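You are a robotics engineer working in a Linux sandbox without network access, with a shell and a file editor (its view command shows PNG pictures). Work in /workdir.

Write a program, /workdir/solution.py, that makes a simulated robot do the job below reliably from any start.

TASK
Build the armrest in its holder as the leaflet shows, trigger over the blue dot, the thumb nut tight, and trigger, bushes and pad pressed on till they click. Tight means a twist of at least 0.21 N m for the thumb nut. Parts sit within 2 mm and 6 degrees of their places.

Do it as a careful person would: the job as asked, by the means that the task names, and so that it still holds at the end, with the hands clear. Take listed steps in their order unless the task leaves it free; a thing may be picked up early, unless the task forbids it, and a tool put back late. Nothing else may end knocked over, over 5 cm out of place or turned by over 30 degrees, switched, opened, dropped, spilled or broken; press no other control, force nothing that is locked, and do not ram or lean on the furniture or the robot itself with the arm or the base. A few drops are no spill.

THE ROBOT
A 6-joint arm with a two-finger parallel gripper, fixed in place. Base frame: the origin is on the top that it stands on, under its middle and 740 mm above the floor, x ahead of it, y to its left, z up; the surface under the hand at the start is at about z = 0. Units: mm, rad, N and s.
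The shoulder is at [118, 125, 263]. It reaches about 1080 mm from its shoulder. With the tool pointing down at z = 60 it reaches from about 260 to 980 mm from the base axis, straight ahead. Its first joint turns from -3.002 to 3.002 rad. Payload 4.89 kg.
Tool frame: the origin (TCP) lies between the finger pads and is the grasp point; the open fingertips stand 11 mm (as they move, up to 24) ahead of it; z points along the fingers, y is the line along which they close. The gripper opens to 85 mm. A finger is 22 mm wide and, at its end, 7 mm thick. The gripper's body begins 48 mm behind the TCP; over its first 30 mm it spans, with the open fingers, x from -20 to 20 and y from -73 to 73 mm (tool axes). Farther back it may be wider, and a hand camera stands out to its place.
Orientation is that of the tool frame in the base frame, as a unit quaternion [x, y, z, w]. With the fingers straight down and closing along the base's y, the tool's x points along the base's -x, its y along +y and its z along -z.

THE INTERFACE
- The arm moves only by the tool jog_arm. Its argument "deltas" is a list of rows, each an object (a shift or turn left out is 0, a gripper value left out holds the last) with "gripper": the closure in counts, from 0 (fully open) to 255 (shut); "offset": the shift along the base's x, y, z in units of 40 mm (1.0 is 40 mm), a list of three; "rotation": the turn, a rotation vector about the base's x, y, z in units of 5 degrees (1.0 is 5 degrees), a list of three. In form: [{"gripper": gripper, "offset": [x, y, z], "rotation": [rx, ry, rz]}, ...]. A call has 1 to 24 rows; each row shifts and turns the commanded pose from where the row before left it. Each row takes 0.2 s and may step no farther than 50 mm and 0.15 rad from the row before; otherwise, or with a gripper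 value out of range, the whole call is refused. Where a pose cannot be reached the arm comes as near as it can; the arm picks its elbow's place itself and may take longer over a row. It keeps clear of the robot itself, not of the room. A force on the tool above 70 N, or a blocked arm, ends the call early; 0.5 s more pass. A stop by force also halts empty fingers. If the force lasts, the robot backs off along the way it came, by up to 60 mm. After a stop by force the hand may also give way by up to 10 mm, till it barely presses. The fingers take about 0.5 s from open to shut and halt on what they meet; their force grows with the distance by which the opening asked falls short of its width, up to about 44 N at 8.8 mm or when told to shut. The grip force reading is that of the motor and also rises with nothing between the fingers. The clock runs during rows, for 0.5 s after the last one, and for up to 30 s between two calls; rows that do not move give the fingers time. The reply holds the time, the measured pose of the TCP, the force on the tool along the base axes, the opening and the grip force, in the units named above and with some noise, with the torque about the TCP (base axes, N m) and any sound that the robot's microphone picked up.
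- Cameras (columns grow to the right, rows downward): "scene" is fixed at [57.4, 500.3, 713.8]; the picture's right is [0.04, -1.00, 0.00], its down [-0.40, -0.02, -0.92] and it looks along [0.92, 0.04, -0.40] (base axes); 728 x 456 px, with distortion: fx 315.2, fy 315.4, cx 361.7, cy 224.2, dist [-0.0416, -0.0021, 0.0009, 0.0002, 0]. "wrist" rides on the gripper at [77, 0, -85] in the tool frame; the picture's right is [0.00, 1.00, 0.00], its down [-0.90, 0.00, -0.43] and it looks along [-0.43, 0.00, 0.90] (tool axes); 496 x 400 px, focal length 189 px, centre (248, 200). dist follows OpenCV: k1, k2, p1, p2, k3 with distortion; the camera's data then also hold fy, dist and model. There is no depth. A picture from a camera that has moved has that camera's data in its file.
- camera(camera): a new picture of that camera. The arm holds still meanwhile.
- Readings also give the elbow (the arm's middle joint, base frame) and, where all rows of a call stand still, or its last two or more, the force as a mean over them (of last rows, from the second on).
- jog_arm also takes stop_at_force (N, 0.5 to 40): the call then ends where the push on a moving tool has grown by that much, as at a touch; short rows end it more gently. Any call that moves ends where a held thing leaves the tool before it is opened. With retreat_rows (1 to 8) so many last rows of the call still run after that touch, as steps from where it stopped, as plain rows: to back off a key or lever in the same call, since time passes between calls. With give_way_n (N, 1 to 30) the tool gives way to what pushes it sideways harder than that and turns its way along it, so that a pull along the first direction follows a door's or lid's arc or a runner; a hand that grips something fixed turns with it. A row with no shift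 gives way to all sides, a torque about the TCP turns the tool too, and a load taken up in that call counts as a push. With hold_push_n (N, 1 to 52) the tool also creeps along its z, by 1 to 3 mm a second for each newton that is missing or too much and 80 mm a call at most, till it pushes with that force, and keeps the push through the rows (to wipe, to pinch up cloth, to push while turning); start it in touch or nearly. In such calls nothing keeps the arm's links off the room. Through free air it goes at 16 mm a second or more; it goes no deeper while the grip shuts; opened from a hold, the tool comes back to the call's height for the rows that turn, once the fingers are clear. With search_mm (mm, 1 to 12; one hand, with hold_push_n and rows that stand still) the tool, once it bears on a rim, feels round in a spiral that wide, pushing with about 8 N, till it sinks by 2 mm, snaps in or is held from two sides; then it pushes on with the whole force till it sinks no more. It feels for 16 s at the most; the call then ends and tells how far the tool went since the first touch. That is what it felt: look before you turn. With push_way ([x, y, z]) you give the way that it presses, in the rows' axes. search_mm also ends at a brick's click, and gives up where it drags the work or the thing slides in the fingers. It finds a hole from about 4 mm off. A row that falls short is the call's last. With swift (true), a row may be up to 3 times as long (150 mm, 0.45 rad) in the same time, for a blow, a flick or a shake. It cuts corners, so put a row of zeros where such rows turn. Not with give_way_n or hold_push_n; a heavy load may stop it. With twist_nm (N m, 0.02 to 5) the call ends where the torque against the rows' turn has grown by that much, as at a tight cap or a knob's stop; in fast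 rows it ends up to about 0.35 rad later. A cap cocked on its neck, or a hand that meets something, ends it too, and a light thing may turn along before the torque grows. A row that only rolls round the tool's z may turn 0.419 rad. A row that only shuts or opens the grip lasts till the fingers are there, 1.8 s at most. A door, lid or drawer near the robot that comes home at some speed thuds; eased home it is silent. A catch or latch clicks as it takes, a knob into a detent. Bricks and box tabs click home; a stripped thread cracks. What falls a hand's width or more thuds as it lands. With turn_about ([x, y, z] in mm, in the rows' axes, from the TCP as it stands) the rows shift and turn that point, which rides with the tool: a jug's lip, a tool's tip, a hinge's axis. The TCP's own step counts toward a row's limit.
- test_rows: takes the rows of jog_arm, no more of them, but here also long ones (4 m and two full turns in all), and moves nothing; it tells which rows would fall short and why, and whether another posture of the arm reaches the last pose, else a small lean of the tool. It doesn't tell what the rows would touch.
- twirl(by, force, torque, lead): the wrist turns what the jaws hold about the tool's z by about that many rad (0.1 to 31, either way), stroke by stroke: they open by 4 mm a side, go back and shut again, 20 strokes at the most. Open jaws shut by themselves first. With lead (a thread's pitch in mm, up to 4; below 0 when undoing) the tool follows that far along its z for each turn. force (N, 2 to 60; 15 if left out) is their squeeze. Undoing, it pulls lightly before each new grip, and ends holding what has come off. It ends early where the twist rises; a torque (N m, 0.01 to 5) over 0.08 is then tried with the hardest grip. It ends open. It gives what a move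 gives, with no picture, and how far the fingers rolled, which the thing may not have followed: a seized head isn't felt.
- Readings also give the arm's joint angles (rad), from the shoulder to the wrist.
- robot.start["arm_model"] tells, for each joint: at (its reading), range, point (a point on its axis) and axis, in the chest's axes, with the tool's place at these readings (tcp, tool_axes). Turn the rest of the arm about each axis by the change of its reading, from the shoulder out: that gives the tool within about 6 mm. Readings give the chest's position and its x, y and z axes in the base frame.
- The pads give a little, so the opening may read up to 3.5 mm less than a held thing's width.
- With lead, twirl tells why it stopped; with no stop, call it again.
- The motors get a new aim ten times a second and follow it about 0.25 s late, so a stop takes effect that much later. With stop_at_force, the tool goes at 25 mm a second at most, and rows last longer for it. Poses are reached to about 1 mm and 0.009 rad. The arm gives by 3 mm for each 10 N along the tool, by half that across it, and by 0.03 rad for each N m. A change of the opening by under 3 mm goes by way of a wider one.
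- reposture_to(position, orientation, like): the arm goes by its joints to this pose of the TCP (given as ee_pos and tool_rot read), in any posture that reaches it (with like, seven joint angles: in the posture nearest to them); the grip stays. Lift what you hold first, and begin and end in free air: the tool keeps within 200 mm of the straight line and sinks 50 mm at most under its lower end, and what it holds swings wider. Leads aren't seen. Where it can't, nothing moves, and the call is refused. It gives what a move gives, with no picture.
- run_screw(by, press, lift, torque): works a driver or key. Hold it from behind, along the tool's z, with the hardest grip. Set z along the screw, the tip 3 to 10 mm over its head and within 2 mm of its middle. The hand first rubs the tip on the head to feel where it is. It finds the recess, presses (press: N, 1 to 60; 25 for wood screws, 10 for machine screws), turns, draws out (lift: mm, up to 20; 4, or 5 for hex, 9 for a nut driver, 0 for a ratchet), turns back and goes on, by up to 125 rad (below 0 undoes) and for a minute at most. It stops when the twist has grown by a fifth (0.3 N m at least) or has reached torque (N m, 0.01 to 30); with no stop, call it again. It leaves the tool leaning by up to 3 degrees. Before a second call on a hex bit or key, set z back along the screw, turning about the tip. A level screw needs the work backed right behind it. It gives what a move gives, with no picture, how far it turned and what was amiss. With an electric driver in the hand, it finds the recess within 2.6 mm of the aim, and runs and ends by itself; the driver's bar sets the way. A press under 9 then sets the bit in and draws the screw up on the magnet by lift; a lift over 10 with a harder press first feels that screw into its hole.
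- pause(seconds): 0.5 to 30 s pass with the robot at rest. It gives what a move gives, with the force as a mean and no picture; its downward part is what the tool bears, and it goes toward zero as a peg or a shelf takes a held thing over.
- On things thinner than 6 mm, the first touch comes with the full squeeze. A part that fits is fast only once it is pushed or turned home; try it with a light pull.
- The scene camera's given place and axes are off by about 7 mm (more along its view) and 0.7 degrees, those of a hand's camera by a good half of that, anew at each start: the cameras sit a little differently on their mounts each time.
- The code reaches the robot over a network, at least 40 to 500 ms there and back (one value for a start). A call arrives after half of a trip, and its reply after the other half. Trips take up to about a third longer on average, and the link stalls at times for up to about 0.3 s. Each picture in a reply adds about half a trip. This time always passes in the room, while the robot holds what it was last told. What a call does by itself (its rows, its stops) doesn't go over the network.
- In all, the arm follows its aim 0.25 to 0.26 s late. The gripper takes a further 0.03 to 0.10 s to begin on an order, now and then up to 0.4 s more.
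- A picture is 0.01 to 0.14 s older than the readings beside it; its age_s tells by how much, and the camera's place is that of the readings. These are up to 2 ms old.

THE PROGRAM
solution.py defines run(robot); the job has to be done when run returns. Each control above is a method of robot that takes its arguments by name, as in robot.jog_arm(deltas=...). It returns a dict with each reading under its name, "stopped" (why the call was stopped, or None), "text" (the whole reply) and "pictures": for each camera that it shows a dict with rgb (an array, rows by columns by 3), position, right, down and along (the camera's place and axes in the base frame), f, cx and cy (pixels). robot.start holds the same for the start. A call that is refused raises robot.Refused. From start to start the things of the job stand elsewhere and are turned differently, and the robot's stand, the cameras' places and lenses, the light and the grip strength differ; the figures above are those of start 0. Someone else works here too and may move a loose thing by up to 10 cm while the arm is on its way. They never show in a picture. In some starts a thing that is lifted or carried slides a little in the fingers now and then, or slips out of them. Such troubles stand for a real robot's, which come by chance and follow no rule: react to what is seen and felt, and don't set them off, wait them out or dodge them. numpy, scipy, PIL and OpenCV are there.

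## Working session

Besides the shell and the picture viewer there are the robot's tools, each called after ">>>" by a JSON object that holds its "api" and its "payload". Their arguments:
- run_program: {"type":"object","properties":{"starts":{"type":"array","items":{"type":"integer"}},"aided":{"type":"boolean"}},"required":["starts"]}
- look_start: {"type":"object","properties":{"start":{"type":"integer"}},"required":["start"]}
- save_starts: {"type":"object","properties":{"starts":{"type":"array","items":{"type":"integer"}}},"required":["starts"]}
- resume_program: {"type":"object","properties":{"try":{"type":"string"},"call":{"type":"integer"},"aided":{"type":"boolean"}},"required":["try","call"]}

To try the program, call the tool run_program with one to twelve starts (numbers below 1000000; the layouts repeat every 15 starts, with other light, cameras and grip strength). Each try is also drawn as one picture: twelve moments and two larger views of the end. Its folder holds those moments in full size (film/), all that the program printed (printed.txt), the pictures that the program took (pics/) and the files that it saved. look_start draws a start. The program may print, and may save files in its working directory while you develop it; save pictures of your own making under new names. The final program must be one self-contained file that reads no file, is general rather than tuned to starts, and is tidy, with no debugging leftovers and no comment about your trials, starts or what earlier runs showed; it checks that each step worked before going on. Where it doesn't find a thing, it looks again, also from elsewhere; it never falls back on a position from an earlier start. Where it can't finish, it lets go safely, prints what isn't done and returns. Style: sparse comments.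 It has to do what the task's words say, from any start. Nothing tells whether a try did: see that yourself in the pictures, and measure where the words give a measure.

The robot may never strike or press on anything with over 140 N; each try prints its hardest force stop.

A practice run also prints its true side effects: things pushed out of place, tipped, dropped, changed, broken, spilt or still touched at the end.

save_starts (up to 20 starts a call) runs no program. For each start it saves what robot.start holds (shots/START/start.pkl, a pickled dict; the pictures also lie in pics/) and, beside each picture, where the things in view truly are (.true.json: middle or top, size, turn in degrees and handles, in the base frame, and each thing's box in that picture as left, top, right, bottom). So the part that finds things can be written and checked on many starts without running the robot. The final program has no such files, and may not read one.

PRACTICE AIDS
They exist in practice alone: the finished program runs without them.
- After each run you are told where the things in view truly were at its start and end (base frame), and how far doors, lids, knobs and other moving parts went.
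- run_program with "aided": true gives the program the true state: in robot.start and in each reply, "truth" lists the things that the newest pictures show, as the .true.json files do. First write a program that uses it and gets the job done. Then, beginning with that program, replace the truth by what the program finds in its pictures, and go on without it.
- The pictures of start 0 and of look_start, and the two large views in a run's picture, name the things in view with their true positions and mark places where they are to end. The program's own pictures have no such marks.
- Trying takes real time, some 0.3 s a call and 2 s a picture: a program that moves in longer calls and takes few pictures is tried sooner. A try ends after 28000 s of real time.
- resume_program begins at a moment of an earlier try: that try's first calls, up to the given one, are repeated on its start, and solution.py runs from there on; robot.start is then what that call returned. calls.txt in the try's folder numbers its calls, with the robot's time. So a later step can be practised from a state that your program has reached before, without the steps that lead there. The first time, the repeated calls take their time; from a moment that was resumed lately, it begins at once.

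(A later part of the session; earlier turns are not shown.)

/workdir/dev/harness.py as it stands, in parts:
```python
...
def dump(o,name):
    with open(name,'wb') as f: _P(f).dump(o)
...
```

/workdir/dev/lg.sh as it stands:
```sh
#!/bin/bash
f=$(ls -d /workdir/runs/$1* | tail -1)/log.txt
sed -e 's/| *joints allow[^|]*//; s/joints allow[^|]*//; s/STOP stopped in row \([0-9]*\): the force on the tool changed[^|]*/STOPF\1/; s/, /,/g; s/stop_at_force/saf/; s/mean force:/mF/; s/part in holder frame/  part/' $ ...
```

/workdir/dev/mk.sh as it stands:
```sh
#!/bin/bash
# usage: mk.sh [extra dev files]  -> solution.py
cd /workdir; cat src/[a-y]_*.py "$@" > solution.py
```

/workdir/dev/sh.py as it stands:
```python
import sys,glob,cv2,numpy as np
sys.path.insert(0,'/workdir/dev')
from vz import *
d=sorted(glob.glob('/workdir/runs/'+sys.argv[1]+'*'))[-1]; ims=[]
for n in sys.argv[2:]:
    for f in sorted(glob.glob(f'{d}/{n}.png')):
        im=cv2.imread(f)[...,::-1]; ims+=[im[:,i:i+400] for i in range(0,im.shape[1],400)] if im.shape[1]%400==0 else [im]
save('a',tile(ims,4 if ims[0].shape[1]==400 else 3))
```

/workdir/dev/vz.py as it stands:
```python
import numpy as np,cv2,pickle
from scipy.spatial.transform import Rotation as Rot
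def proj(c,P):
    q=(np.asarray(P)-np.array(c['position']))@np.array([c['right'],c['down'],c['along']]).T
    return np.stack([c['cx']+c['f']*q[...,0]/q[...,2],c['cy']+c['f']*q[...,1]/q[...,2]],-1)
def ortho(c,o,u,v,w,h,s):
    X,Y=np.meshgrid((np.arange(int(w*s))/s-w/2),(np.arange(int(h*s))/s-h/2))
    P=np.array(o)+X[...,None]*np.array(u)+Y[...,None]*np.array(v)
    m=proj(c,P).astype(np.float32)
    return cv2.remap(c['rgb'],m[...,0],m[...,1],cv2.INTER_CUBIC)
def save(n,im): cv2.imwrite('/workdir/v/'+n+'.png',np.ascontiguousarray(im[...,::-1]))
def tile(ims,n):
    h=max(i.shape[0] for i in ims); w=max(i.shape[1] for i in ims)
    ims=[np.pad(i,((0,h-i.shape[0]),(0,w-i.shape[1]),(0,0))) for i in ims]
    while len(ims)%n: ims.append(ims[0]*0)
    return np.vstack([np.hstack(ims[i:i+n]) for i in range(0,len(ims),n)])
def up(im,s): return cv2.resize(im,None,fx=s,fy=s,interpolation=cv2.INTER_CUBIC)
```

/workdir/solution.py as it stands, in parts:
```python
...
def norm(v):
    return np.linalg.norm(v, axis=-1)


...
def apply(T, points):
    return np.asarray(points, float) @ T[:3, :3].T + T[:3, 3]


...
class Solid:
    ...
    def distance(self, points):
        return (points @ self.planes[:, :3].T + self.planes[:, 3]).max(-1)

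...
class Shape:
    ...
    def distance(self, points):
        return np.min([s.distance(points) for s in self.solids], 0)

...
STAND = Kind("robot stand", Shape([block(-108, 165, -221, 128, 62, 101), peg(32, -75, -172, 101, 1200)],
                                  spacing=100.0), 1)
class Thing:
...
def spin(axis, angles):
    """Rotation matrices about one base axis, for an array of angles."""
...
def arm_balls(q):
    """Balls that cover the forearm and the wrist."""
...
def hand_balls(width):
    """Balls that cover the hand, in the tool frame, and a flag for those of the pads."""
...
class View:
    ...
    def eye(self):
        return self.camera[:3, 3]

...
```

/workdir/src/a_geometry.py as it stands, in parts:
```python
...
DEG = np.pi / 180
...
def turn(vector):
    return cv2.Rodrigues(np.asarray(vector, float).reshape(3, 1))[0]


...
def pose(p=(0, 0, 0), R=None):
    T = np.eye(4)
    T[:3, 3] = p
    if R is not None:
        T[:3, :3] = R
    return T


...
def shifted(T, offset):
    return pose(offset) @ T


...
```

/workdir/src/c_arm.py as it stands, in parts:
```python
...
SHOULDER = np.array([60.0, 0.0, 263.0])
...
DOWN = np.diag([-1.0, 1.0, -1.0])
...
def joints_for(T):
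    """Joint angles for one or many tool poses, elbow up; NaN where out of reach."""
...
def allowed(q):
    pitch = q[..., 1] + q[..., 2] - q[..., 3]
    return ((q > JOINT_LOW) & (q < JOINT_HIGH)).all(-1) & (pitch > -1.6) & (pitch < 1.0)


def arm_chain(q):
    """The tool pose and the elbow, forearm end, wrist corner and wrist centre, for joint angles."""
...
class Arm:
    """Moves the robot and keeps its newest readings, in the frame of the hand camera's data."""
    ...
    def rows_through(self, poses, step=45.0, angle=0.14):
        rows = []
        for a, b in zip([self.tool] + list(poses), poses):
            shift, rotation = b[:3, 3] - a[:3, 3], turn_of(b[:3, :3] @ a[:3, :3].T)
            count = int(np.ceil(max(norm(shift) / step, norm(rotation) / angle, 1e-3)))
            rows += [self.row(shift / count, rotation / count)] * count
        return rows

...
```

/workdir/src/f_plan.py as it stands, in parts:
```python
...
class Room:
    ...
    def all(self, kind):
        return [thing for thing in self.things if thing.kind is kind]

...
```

```bash
cd /workdir; dev/lg.sh 014 190 | grep -v "camera\|1r d=.*F.*|  *$"; python3 dev/sh.py 014 ring_held0 ring_held1 ring_down plate_held1 plate_study plate_in washer_study washer_held0 washer_held1 washer_down washer_in
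```

```text
['stopped','text','clock','ee_pos','tool_rot','ft_force','torque','width','grasp_force','joint angles','elbow',"
#152  5r d=[0.0,0.0,-20.0] g255 {'saf': 4} -> t212.5 p[483.0,-238.9,174.5] F[-0.2,1.0,0.1] w12.2 gf21.0 STOPF4| 
  part [-26.28,0.92,86.04] up[-0.1,0.2]+ yaw0.3
#153  2r d=[0.0,0.0,0.0] g255 {'hold_push_n': 8,'search_mm': 3} -> t223.1 p[481.0,-238.3,168.2] F[1.0,-0.6,0.0] w12.2 gf20.5 STOP stopped in row 2: it sank and bears again,or is held from tw
  part [-28.05,1.53,79.73] up[-0.4,0.3]+ yaw0.3
#154  3r d=[0.0,0.0,2.4] g255  -> t224.3 p[480.8,-238.4,170.2] F[-0.7,0.5,0.3] w12.2 gf20.5  | mF [0.52,-0.16,0.32]
#155  1r d=[0.0,0.0,0.0] g164  -> t225.3 p[480.8,-238.5,170.2] F[-0.1,-0.6,-0.5] w30.9 gf0.2  | mF [0.08,0.33,0.08]
#156  3r d=[-0.1,0.2,35.0] g164  -> t226.5 p[478.9,-236.4,204.3] F[-0.3,-0.2,-0.4] w30.9 gf0.1  | 
#157  24r d=[-227.7,-149.8,-38.7] g164  -> t232.0 p[253.2,-388.9,167.2] F[0.2,0.2,-0.9] w30.9 gf0.1  | 
#158  3r d=[-0.3,7.3,-108.8] g164  -> t233.2 p[255.6,-380.4,57.8] F[-0.4,-1.3,-0.3] w30.9 gf0.1  | 
#160  17r d=[-39.3,-23.1,6.3] g164  -> t237.3 p[213.5,-405.1,62.2] F[-0.3,0.1,-0.4] w30.9 gf0.0  | 
plunger study [217.0,-379.0,12.0] up[0.0,0.0]+ yaw0.0 -> [217.72,-378.89,12.71] up[0.2,-0.6]+ yaw4.5 support 0.7698930512824141
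plan 0.2009141445159912 [0.0,0.0,28.6] up[0.0,0.0]- yaw90.0 30.0 30.0
#162  1r d=[0.0,0.0,0.0] g164  -> t238.5 p[213.2,-404.7,62.2] F[-0.6,0.6,-0.6] w30.9 gf0.1  | mF [-0.19,0.22,-0.08]
#163  6r d=[4.2,25.3,14.3] g164  -> t240.3 p[216.2,-379.2,79.0] F[-0.3,-0.4,0.2] w30.9 gf0.0  | 
#164  2r d=[1.1,-0.2,-7.5] g164  -> t241.3 p[217.4,-379.6,72.3] F[0.4,-0.2,-0.2] w30.9 gf0.0  | 
#165  6r d=[-0.2,0.5,-28.8] g164 {'saf': 6} -> t243.1 p[218.4,-377.4,41.9] F[-0.3,-0.7,-0.8] w30.9 gf0.0  | 
#166  2r d=[-1.2,-1.7,-0.4] g164  -> t244.1 p[216.7,-379.3,42.3] F[0.0,-0.1,0.0] w30.9 gf0.1  | 
#169  1r d=[0.0,0.0,0.0] g255  -> t246.6 p[217.8,-379.8,42.2] F[-0.9,0.5,0.5] w11.7 gf21.0  | mF [0.25,-0.14,-0.1]
#170  2r d=[0.0,0.0,0.0] g255  -> t247.6 p[217.8,-379.8,42.2] F[0.1,-0.8,0.4] w11.7 gf20.8  | mF [0.33,0.07,-0.21]
held [0.75,-0.0,29.31] up[0.0,0.0]- yaw90.0
held seen [0.74,0.01,28.94] up[0.1,0.0]- yaw90.0
#172  3r d=[0.0,0.0,25.0] g255  -> t248.9 p[217.5,-379.2,65.7] F[-0.1,-0.5,-0.4] w11.7 gf20.8  | 
#173  20r d=[320.5,139.0,111.5] g255  -> t253.6 p[538.2,-240.6,177.9] F[0.1,0.5,1.0] w11.7 gf20.9  | 
held seen [0.73,0.02,29.13] up[0.2,-0.0]- yaw90.0
#175  2r d=[-0.2,0.4,-0.5] g255  -> t254.8 p[538.3,-240.6,177.8] F[-0.3,-0.1,-0.1] w11.7 gf20.7  | 
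#178  4r d=[0.0,0.0,-14.0] g255 {'saf': 4} -> t257.8 p[539.0,-240.7,168.3] F[-0.6,-0.1,0.9] w11.7 gf20.6 STOPF4| 
  part [28.8,-0.48,81.88] up[0.3,0.0]+ yaw60.2
#179  1r d=[0.0,0.0,0.0] g164  -> t258.8 p[538.4,-240.4,168.2] F[0.1,-0.4,-0.2] w30.5 gf0.1  | mF [0.09,0.4,-0.01]
#180  3r d=[0.5,0.1,35.0] g164  -> t259.9 p[539.5,-239.6,204.9] F[0.3,-0.6,-0.4] w30.5 gf0.0  | 
#181  1r d=[0.0,0.0,0.0] g164  -> t260.7 p[539.6,-239.6,204.7] F[-0.2,-0.4,-0.5] w30.5 gf0.0  | mF [-0.1,-0.29,0.05]
==== checkpoint plungers after call 181  cpu 1
#182  17r d=[-354.1,-48.1,-136.9] g164  -> t264.9 p[191.7,-293.9,69.5] F[-0.1,-0.6,0.5] w30.5 gf0.0  | out of reach,approached as far as the arm can: row 17 (row 17: the arm would meet the r
#184  14r d=[23.3,15.7,22.4] g164  -> t268.4 p[216.9,-278.4,91.7] F[0.0,0.4,0.1] w30.5 gf0.1  | 
ring study [170.0,-260.0,24.0] up[0.0,0.0]+ yaw0.0 -> [170.3,-260.15,24.32] up[-0.4,0.8]+ yaw-0.9 support 0.7708485748416748
plan 0.0982813835144043 [0.0,0.0,21.27] up[0.0,0.0]- yaw75.0 54.0 54.0
#186  1r d=[0.0,0.0,0.0] g93  -> t269.7 p[217.0,-278.6,91.5] F[0.6,0.6,-0.2] w53.4 gf0.0  | mF [-0.04,0.11,0.03]
#187  18r d=[-47.6,19.4,-10.7] g93  -> t273.9 p[170.3,-259.8,81.7] F[-0.1,0.0,-0.3] w53.4 gf0.0  | 
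#188  2r d=[-0.9,0.5,-5.9] g93  -> t274.9 p[169.1,-259.4,74.5] F[0.7,0.0,0.4] w53.4 gf0.1  | 
#189  6r d=[0.5,-0.3,-26.7] g93 {'saf': 6} -> t276.4 p[169.0,-258.4,56.6] F[0.5,0.0,1.2] w53.4 gf0.0  | out of reach,approached as far as the arm can: row 5 (row 5: the arm would meet the ro
#190  2r d=[0.6,-1.3,-10.8] g93  -> t277.2 p[169.1,-258.3,56.6] F[0.6,-0.3,-0.9] w53.4 gf0.0  | out of reach,approached as far as the arm can: row 1 (row 1: the arm would meet the robot's bo
#191  2r d=[0.5,-1.4,-10.8] g93  -> t278.0 p[169.0,-258.3,56.6] F[-0.9,0.7,0.0] w53.4 gf0.0  | out of reach,approached as far as the arm can: row 1 (row 1: the arm would meet the robot's bod
#192  2r d=[0.6,-1.4,-10.8] g93  -> t278.8 p[169.0,-258.3,56.6] F[1.0,-0.2,-0.3] w53.4 gf0.0  | out of reach,approached as far as the arm can: row 1 (row 1: the arm would meet the robot's bo
#193  1r d=[0.0,0.0,0.0] g255  -> t280.0 p[169.0,-258.3,56.6] F[-0.5,0.4,-0.7] w0.0 gf17.5  | mF [-0.04,0.13,-0.01]
#194  2r d=[0.0,0.0,0.0] g255  -> t281.1 p[169.1,-258.3,56.6] F[0.0,-0.6,0.4] w0.0 gf16.8  | mF [-0.09,-0.2,0.18]
held [-1.01,0.0,32.12] up[-0.1,-0.0]- yaw75.0
held seen [-1.03,0.04,32.0] up[-0.1,0.0]- yaw75.0
#196  3r d=[0.0,0.0,25.0] g255  -> t282.5 p[169.1,-258.4,81.7] F[-0.1,-0.3,-0.5] w0.0 gf16.9  | 
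#197  14r d=[339.5,19.4,123.8] g255  -> t285.9 p[509.1,-239.4,204.1] F[-0.9,-0.4,0.7] w0.0 gf16.9  | 
held seen [-1.02,0.05,30.64] up[-0.2,0.0]- yaw75.0
#199  2r d=[-0.5,0.4,0.0] g255  -> t287.1 p[508.2,-238.3,204.3] F[-0.5,0.2,0.4] w0.0 gf17.1  | 
==== checkpoint ring hover after call 201  cpu 2
#202  9r d=[0.0,0.0,-34.0] g255 {'saf': 4} -> t290.3 p[508.3,-239.3,192.8] F[0.0,-0.2,-0.5] w0.0 gf17.0 STOPF5| 
  part [-0.54,-0.46,104.69] up[0.3,0.2]+ yaw60.1
#203  2r d=[0.0,0.0,0.0] g255 {'hold_push_n': 8,'search_mm': 3} -> t307.5 p[509.2,-242.3,193.1] F[-1.0,0.4,7.7] w0.0 gf17.2  | mF [-1.36,0.69,7.88] | the tool went since the first touch: [0.
  part [0.36,-3.46,104.99] up[0.3,0.2]+ yaw60.1
#204  3r d=[0.0,0.0,-1.0] g255  -> t308.6 p[509.3,-242.0,193.1] F[-3.1,1.4,11.9] w0.0 gf17.4  | mF [-2.17,1.2,12.1]
  part [0.49,-3.24,104.99] up[0.3,0.3]+ yaw60.1
held seen [-1.07,0.05,23.69] up[-0.3,0.0]- yaw75.0
  part [0.54,-3.24,111.93] up[0.4,0.2]+ yaw60.1
#206  3r d=[-0.3,0.0,4.0] g255  -> t310.0 p[508.5,-241.6,193.0] F[-0.5,-0.6,0.1] w0.0 gf17.0  | mF [-0.21,-0.21,0.88]
#207  1r d=[0.0,0.0,0.0] g93  -> t311.2 p[508.5,-241.7,193.0] F[0.0,0.0,-0.5] w54.1 gf0.0  | mF [0.16,-0.09,0.33]
#208  3r d=[0.4,0.3,35.0] g93  -> t312.4 p[508.4,-241.5,227.2] F[0.6,-0.1,0.5] w54.1 gf0.1  | 
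#209  3r d=[16.9,-26.2,-39.2] g93  -> t313.6 p[524.1,-267.2,189.4] F[-0.2,0.3,-1.8] w54.1 gf0.0  | 
#211  15r d=[-40.1,-10.7,-17.0] g93  -> t317.5 p[486.2,-276.7,172.3] F[-0.3,0.0,0.0] w54.1 gf0.0  | 
ring_in [-0.49,-1.2,85.75] up[9.5,14.0]+ yaw-2.3 0.20358796093548637
#213  1r d=[0.0,0.0,0.0] g93  -> t318.4 p[486.1,-276.7,172.5] F[-0.1,0.3,-0.5] w54.1 gf0.1  | mF [-0.16,-0.18,-0.06]
==== checkpoint ring_in after call 213  cpu 2
plate study [428.8,-397.8,0.0] up[0.0,0.0]+ yaw108.0 -> [428.69,-398.04,-0.02] up[0.3,0.0]+ yaw108.1 support 0.8720942071508552
plan 0.044867515563964844 [0.0,0.0,22.74] up[0.0,0.0]- yaw-0.0 55.0 62.0
#218  1r d=[0.0,0.0,0.0] g90  -> t325.8 p[382.5,-383.0,63.8] F[0.3,-0.8,0.3] w54.6 gf0.2  | mF [0.07,-0.01,-0.09]
#220  2r d=[0.4,-0.4,-4.8] g90  -> t331.6 p[428.7,-397.3,53.1] F[-0.2,0.0,-0.5] w54.6 gf0.1  | 
#221  6r d=[-0.4,-0.6,-28.2] g90 {'saf': 6} -> t333.3 p[427.1,-398.8,25.1] F[-0.3,-0.4,0.8] w54.6 gf0.0  | 
#222  2r d=[1.2,0.9,-2.2] g90  -> t334.3 p[428.6,-396.9,22.8] F[-0.3,-0.4,-0.5] w54.6 gf0.0  | 
#225  1r d=[0.0,0.0,0.0] g255  -> t337.4 p[429.2,-398.1,23.6] F[-0.8,0.0,0.6] w44.0 gf21.1  | mF [0.06,0.05,0.2]
#226  2r d=[0.0,0.0,0.0] g255  -> t338.4 p[429.2,-398.1,23.5] F[0.5,-0.9,0.2] w44.0 gf20.6  | mF [0.02,-0.01,0.14]
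held [0.44,0.0,23.34] up[0.1,-0.0]- yaw0.0
held seen [0.11,0.1,23.87] up[0.3,-0.0]- yaw-0.0
#228  3r d=[0.0,0.0,25.0] g255  -> t339.7 p[428.4,-398.2,47.8] F[-0.7,0.8,-1.9] w44.0 gf20.9  | 
#229  16r d=[81.2,158.4,150.5] g255  -> t343.6 p[508.8,-239.6,196.5] F[1.1,-0.4,-0.9] w44.0 gf20.9  | 
held seen [0.63,0.15,23.58] up[0.4,-0.1]- yaw-0.1
#231  2r d=[1.4,-0.2,1.5] g255  -> t344.7 p[510.7,-240.3,198.3] F[0.0,-0.2,-1.3] w44.0 gf20.8  | 
==== checkpoint plate hover after call 233  cpu 3
#234  9r d=[0.0,0.0,-34.0] g255 {'saf': 4} -> t348.8 p[511.3,-238.6,171.4] F[0.0,-1.1,-0.7] w44.0 gf20.9 STOPF9| 
  part [1.19,1.17,90.39] up[-0.1,0.2]+ yaw-179.9
#235  3r d=[0.0,0.0,-1.0] g255  -> t350.0 p[511.3,-238.7,171.2] F[-0.5,-0.3,2.1] w44.0 gf20.8  | mF [-0.25,-0.19,2.46]
  part [1.24,1.03,90.19] up[-0.3,0.3]+ yaw-179.9
#236  3r d=[0.0,0.0,-1.0] g255  -> t351.2 p[511.3,-239.9,171.2] F[-0.2,0.9,5.5] w44.0 gf20.6  | mF [-0.59,1.24,5.62]
  part [1.24,-0.17,90.18] up[-0.3,0.3]+ yaw-179.9
held seen [0.74,0.16,23.38] up[0.4,-0.1]- yaw-0.1
  part [1.14,-0.16,90.39] up[-0.3,0.2]+ yaw-179.9
#238  3r d=[0.0,0.0,1.9] g255  -> t352.5 p[510.8,-239.4,171.3] F[-0.7,0.1,0.5] w44.0 gf20.6  | mF [-0.17,-0.26,0.45]
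#239  1r d=[0.0,0.0,0.0] g70  -> t353.5 p[510.8,-239.5,171.2] F[0.5,-0.4,-0.2] w61.7 gf0.1  | mF [-0.08,-0.28,0.09]
#240  3r d=[0.3,0.0,35.0] g70  -> t354.7 p[510.6,-239.3,206.6] F[0.9,1.4,0.9] w61.7 gf0.1  | 
#241  2r d=[16.4,-0.5,19.4] g70  -> t355.8 p[527.9,-239.0,226.0] F[0.1,0.3,-0.1] w61.7 gf0.1  | 
#243  15r d=[14.2,32.9,-15.6] g70  -> t359.5 p[542.1,-207.2,209.8] F[-0.4,-0.1,-0.6] w61.7 gf0.0  | 
plate_in [0.66,0.27,90.31] up[-0.6,-1.2]+ yaw-0.1 0.8119397812652821
#245  1r d=[0.0,0.0,0.0] g70  -> t360.5 p[542.1,-207.2,210.0] F[0.2,-0.5,-0.1] w61.7 gf0.1  | mF [0.12,0.01,0.0]
==== checkpoint plate_in after call 245  cpu 3
#246  13r d=[-191.9,-93.8,-146.3] g70  -> t363.9 p[348.7,-302.1,67.6] F[0.2,-0.2,0.1] w61.7 gf0.1  | 
#248  20r d=[18.4,-62.1,-3.9] g70  -> t368.7 p[368.9,-364.8,59.7] F[0.0,0.5,1.0] w61.7 gf0.1  | 
washer study [350.7,-335.0,24.0] up[0.0,0.0]+ yaw0.0 -> [350.68,-334.87,24.04] up[-1.5,1.0]+ yaw1.4 support 0.7715350002485672
plan 0.19709253311157227 [0.0,0.0,22.0] up[0.0,0.0]- yaw105.0 42.0 42.0
#250  1r d=[0.0,0.0,0.0] g129  -> t370.0 p[368.8,-364.9,60.1] F[0.6,0.6,-0.2] w41.8 gf0.0  | mF [-0.1,-0.02,0.25]
#251  3r d=[-20.2,31.2,21.1] g129  -> t371.2 p[348.9,-332.3,82.3] F[-0.6,0.1,0.5] w41.8 gf0.1  | 
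#252  2r d=[-0.1,-1.5,-6.1] g129  -> t372.2 p[348.2,-335.1,76.6] F[-0.6,0.2,0.0] w41.8 gf0.1  | 
#253  6r d=[1.3,0.8,-28.4] g129 {'saf': 6} -> t374.0 p[350.1,-333.3,47.7] F[0.8,0.2,0.4] w41.8 gf0.2  | 
#254  2r d=[-0.5,-1.0,-1.5] g129  -> t375.0 p[349.9,-334.1,45.4] F[1.6,0.1,-0.3] w41.8 gf0.1  | 
#257  1r d=[0.0,0.0,0.0] g255  -> t377.7 p[349.3,-334.7,46.6] F[1.2,-0.6,0.1] w22.9 gf21.1  | mF [0.67,0.22,0.11]
#258  2r d=[0.0,0.0,0.0] g255  -> t378.7 p[349.3,-334.7,46.6] F[0.5,0.8,-0.6] w22.9 gf20.9  | mF [1.15,0.34,0.16]
held [0.3,0.0,22.4] up[-0.0,-0.0]- yaw105.0
held seen [0.3,0.01,22.14] up[-0.0,0.0]- yaw105.0
#260  3r d=[0.0,0.0,25.0] g255  -> t380.1 p[347.4,-335.3,70.4] F[0.2,-1.1,0.0] w22.9 gf20.9  | 
#261  12r d=[162.2,95.4,125.2] g255  -> t383.1 p[510.5,-239.7,196.3] F[1.3,0.4,-1.1] w22.9 gf20.7  | 
held seen [0.3,0.01,21.94] up[-0.0,0.0]- yaw105.0
#263  2r d=[-0.9,-0.2,-0.9] g255  -> t384.3 p[510.3,-240.9,195.4] F[-1.6,-0.4,0.4] w22.9 gf20.5  | 
==== checkpoint washer hover after call 265  cpu 3
#266  6r d=[0.0,0.0,-23.0] g255 {'saf': 4} -> t387.7 p[509.7,-239.0,178.7] F[0.0,0.4,0.6] w22.9 gf20.8 STOPF6| 
  part [0.15,0.77,99.32] up[-0.2,0.3]+ yaw30.0
#267  3r d=[0.0,0.0,-1.0] g255  -> t388.9 p[509.8,-240.2,178.5] F[-0.2,-0.1,3.9] w22.9 gf20.8  | mF [-0.01,0.77,2.7]
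  part [0.26,-0.43,99.11] up[-0.2,0.3]+ yaw30.0
#268  3r d=[0.0,0.0,-1.0] g255  -> t390.1 p[509.8,-240.0,178.4] F[0.2,0.2,6.2] w22.9 gf21.4  | mF [0.16,0.27,4.86]
  part [0.2,-0.25,99.01] up[-0.1,0.4]+ yaw30.0
held seen [0.29,0.01,21.62] up[-0.1,0.0]- yaw105.0
  part [0.21,-0.25,99.33] up[0.0,0.3]+ yaw30.0
#270  3r d=[0.0,0.0,1.6] g255  -> t391.4 p[510.1,-239.3,178.6] F[0.3,-0.4,3.1] w22.9 gf20.2  | mF [-0.53,-0.37,2.8]
#271  3r d=[0.0,0.0,0.9] g255  -> t392.6 p[510.1,-239.3,178.7] F[0.0,0.4,0.4] w22.9 gf21.1  | mF [-0.21,-0.51,0.35]
#272  1r d=[0.0,0.0,0.0] g129  -> t393.6 p[510.1,-239.3,178.7] F[-0.2,0.4,0.0] w42.0 gf0.1  | mF [0.29,-0.24,0.38]
#273  3r d=[0.2,0.4,35.0] g129  -> t394.8 p[509.5,-239.2,214.3] F[0.5,-0.1,0.3] w42.0 gf0.1  | 
#274  9r d=[-0.2,-34.5,-19.3] g129  -> t397.2 p[509.5,-272.9,194.6] F[0.7,-0.2,-0.5] w42.0 gf0.0  | 
#276  15r d=[23.4,33.1,7.5] g129  -> t401.0 p[533.6,-240.0,201.5] F[0.3,0.6,0.6] w42.0 gf0.0  | 
washer_in [-0.62,-0.18,98.42] up[1.3,-1.7]+ yaw-3.3 0.556594495945697
#278  1r d=[0.0,0.0,0.0] g129  -> t401.9 p[533.4,-240.2,201.6] F[0.0,0.3,-1.2] w42.0 gf0.1  | mF [-0.18,-0.04,-0.25]
==== checkpoint washer_in after call 278  cpu 4
#279  16r d=[66.2,-62.0,-144.8] g129  -> t406.0 p[598.4,-302.8,55.9] F[-0.3,0.9,0.4] w42.0 gf0.1  | 
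nut study [594.5,-312.1,0.0] up[0.0,0.0]+ yaw0.0 -> [594.51,-312.16,0.25] up[-1.0,0.1]+ yaw1.9 support 0.8254724405021044
```

View /workdir/v/a.png

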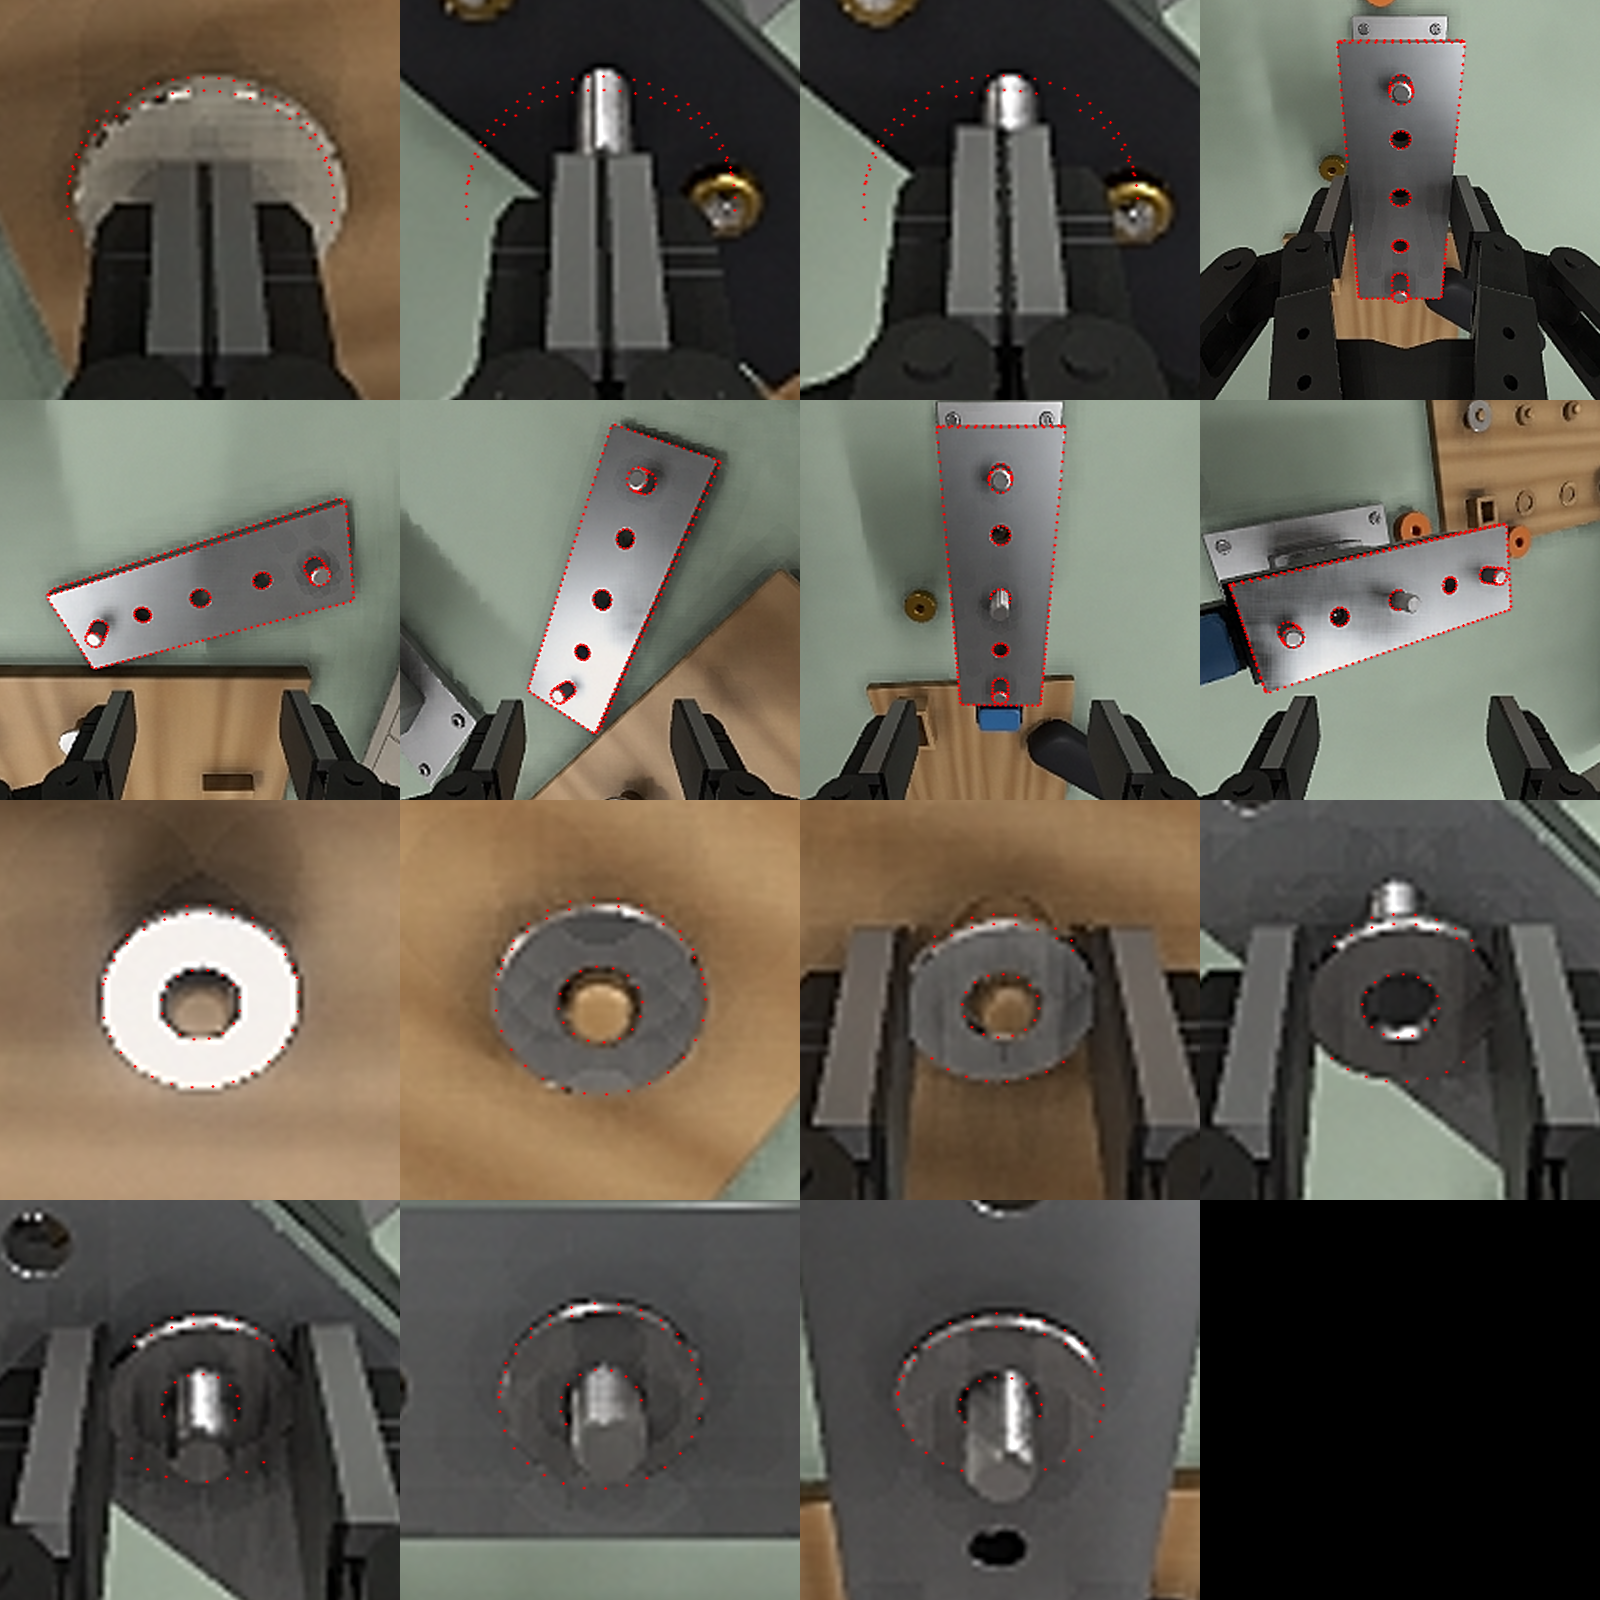

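```bash
cd /workdir; cat > dev/t2.py <<'E'
def run(robot):
    a=Arm(robot); rng=np.random.default_rng(1); out=[]
    while len(out)<450:
        az=rng.uniform(-1.5,0.9); o=np.array([np.cos(az),np.sin(az),0]); z=rng.uniform(15,130) if rng.random()<.65 else rng.uniform(130,380)
        tilt=rng.uniform(0,50)*DEG*(rng.random()<.7); ta=rng.uniform(0,2*np.pi)
        R=turn(tilt*np.array([np.cos(ta),np.sin(ta),0]))@turn(Z*rng.uniform(-np.pi,np.pi))@DOWN
        far=pose(SHOULDER*[1,0,0]+o*560+Z*z,R); q=joints_for(far)
        if not allowed(q): continue
        q0=a.joints; path=arm_chain(q0+np.linspace(0,1,9)[1:,None]*(q-q0))[0]
        rs=np.arange(540,100,-5.); ok=allowed(joints_for(np.array([shifted(far,o*(r-560)) for r in rs]))); r=rs[max(0,np.argmin(ok)-1)] if not ok.all() else rs[-1]
        rows=a.rows_through(list(path)+[shifted(far,o*(r-560))],1e4,10)
        try: t=robot.test_rows(deltas=rows)['text']
        except robot.Refused as e: t='refused '+str(e)
        out.append((far,o,r,t))
    _pk.dump(out,open('self.pkl','wb'))
E
dev/mk.sh dev/harness.py dev/p1.py dev/t2.py
```

```text
(no output)
```

>>> {"api": "run_program", "payload": {"starts": [7]}}

```text
start 7: the program ran to its end; ended at 41 s after 450 calls; force stops 0; side effects: none; picture: runs/015_start7/film.png
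truly, at the start (base frame, mm): armrest column middle [819.0, -277.0, 72.0], turned -148.0 degrees; armrest sleeve middle [703.0, -420.0, 56.0], turned 156.0 degrees; ball plunger middle [217.0, -379.0, 20.0], turned -62.0 degrees; ball plunger middle [530.0, -364.0, 8.0], turned 13.0 degrees; glide ring middle [170.0, -260.0, 26.0], turned -180.0 degrees; swivel plate middle [428.0, -398.0, 9.0], turned 108.0 degrees; steel washer middle [350.0, -335.0, 25.0], turned -180.0 degrees; height trigger middle [398.0, -197.0, 22.0], turned 15.0 degrees; thumb nut middle [594.0, -312.0, 6.0], turned 109.0 degrees; pad bush middle [418.0, -256.0, 8.0], turned 164.0 degrees; pad bush middle [314.0, -227.0, 20.0], turned 57.0 degrees; soft arm pad middle [818.0, -118.0, 23.0], turned 46.0 degrees; sleeve board middle [809.0, -265.0, 19.0], turned -177.0 degrees
truly, at the end (base frame, mm): armrest column middle [819.0, -277.0, 72.0], turned -148.0 degrees; armrest sleeve middle [703.0, -420.0, 56.0], turned 156.0 degrees; ball plunger middle [217.0, -379.0, 20.0], turned -62.0 degrees; ball plunger middle [530.0, -364.0, 8.0], turned 13.0 degrees; glide ring middle [170.0, -260.0, 26.0], turned -180.0 degrees; swivel plate middle [428.0, -398.0, 9.0], turned 108.0 degrees; steel washer middle [350.0, -335.0, 25.0], turned -180.0 degrees; height trigger middle [398.0, -197.0, 22.0], turned 15.0 degrees; thumb nut middle [594.0, -312.0, 6.0], turned 109.0 degrees; pad bush middle [418.0, -256.0, 8.0], turned 164.0 degrees; pad bush middle [314.0, -227.0, 20.0], turned 57.0 degrees; soft arm pad middle [818.0, -118.0, 23.0], turned 46.0 degrees; sleeve board middle [809.0, -265.0, 19.0], turned -177.0 degrees
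```

```bash
cd /workdir; cat > dev/d1.py <<'E'
import sys,re,pickle,collections; sys.path.insert(0,'/workdir')
from solution import *
D=pickle.load(open('runs/015_start7/self.pkl','rb'))
print(collections.Counter(re.sub(r'[-\d.]+','#',t)[:90] for *_,t in D).most_common(12))
def seg(p,a,b):
    t=np.clip(((p-a)@(b-a))/((b-a)@(b-a)),0,1); return norm(p-a-t[...,None]*(b-a))
def feats(T):
    q=joints_for(T); B=spin(2,q[0]); el,end,cor,cen=arm_chain(q)[1]; side=B@Y*134
    c,r,_=hand_balls(85); P=apply(T,c); cam=np.abs(c[:,0])>50
    A,ra=arm_balls(q)
    st=Thing(STAND,np.eye(4))
    f={}
    for n,(pp_,rr) in dict(hand=(P[~cam],r[~cam]),cam=(P[cam],r[cam]),wrist=(A[9:15],ra[9:15]),fore=(A[3:9],ra[3:9])).items():
        f[n+'-upper']=(seg(pp_,SHOULDER+side,el+side)-rr).min()
        f[n+'-base']=(seg(pp_,SHOULDER*[1,1,0.4],SHOULDER)-rr).min()
        f[n+'-plate']=(st.shape.solids[0].distance(pp_)-rr).min()
        f[n+'-pole']=(st.shape.solids[1].distance(pp_)-rr).min()
        if n in('hand','cam'): f[n+'-fore']=(seg(pp_,el,end)-rr).min()
    return q,f
rows=[]
for far,o,r,t in D:
    m=re.search(r"row 9: the arm would meet the robot's body; short by ([\d.]+)",t)
    if t.startswith('every'): rows.append((0,shifted(far,o*(r-560))))
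    elif m and 'row 8' not in t: rows.append((1,shifted(far,o*(r+float(m.group(1))-560))))
F=[feats(T) for _,T in rows]; keys=list(F[0][1]); M=np.array([[f[k] for k in keys] for q,f in F]); L=np.array([l for l,_ in rows]); Q=np.array([q for q,f in F])
pickle.dump(rows,open('dev/selfrows.pkl','wb'))
print(len(rows),L.sum())
for i,k in enumerate(keys): print(k,'ok min',np.round(np.sort(M[L==0,i])[:3]),'bad',np.round(np.percentile(M[L==1,i],[0,5,25,50,75,100])))
E
python3 dev/d1.py
```

```text
[("would fall short: row # (row #: the arm would meet the robot's body; short by # mm and # r", 381), ('every row is in reach', 67), ("would fall short: row #, # (row #: the arm would meet the robot's body; short by # mm and ", 2)]
448 381
hand-upper ok min [74. 77. 78.] bad [ 78.  88. 133. 179. 188. 366.]
hand-base ok min [ 86.  98. 104.] bad [ 82. 101. 163. 204. 227. 455.]
hand-plate ok min [48. 54. 56.] bad [-14.  -6.  23.  65. 106. 247.]
hand-pole ok min [76. 78. 96.] bad [ 74. 131. 199. 274. 339. 456.]
hand-fore ok min [91. 93. 94.] bad [ 80.  99. 118. 122. 124. 124.]
cam-upper ok min [82. 85. 93.] bad [ 66.  85. 167. 219. 279. 431.]
cam-base ok min [89. 94. 99.] bad [ 79. 133. 177. 236. 291. 462.]
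cam-plate ok min [109. 126. 127.] bad [-22.  23.  68. 103. 168. 313.]
cam-pole ok min [ 62.  80. 120.] bad [ 64. 139. 245. 315. 388. 549.]
cam-fore ok min [ 94. 117. 117.] bad [ 55. 121. 163. 200. 227. 270.]
wrist-upper ok min [64. 72. 79.] bad [ 62.  65.  68.  74. 121. 285.]
wrist-base ok min [ 95. 102. 110.] bad [ 91.  95.  98. 102. 147. 387.]
wrist-plate ok min [-13.  -2.   4.] bad [ -7.  67. 122. 164. 221. 438.]
wrist-pole ok min [16. 27. 38.] bad [-32.   3.  75. 128. 197. 356.]
fore-upper ok min [93. 94. 95.] bad [ 93.  93.  94.  94. 100. 139.]
fore-base ok min [ 96. 102. 111.] bad [ 91.  96.  99. 103. 148. 335.]
fore-plate ok min [-0.  6. 19.] bad [ -9.  69. 129. 171. 226. 437.]
fore-pole ok min [35. 37. 53.] bad [-22.  10.  91. 128. 167. 336.]
```

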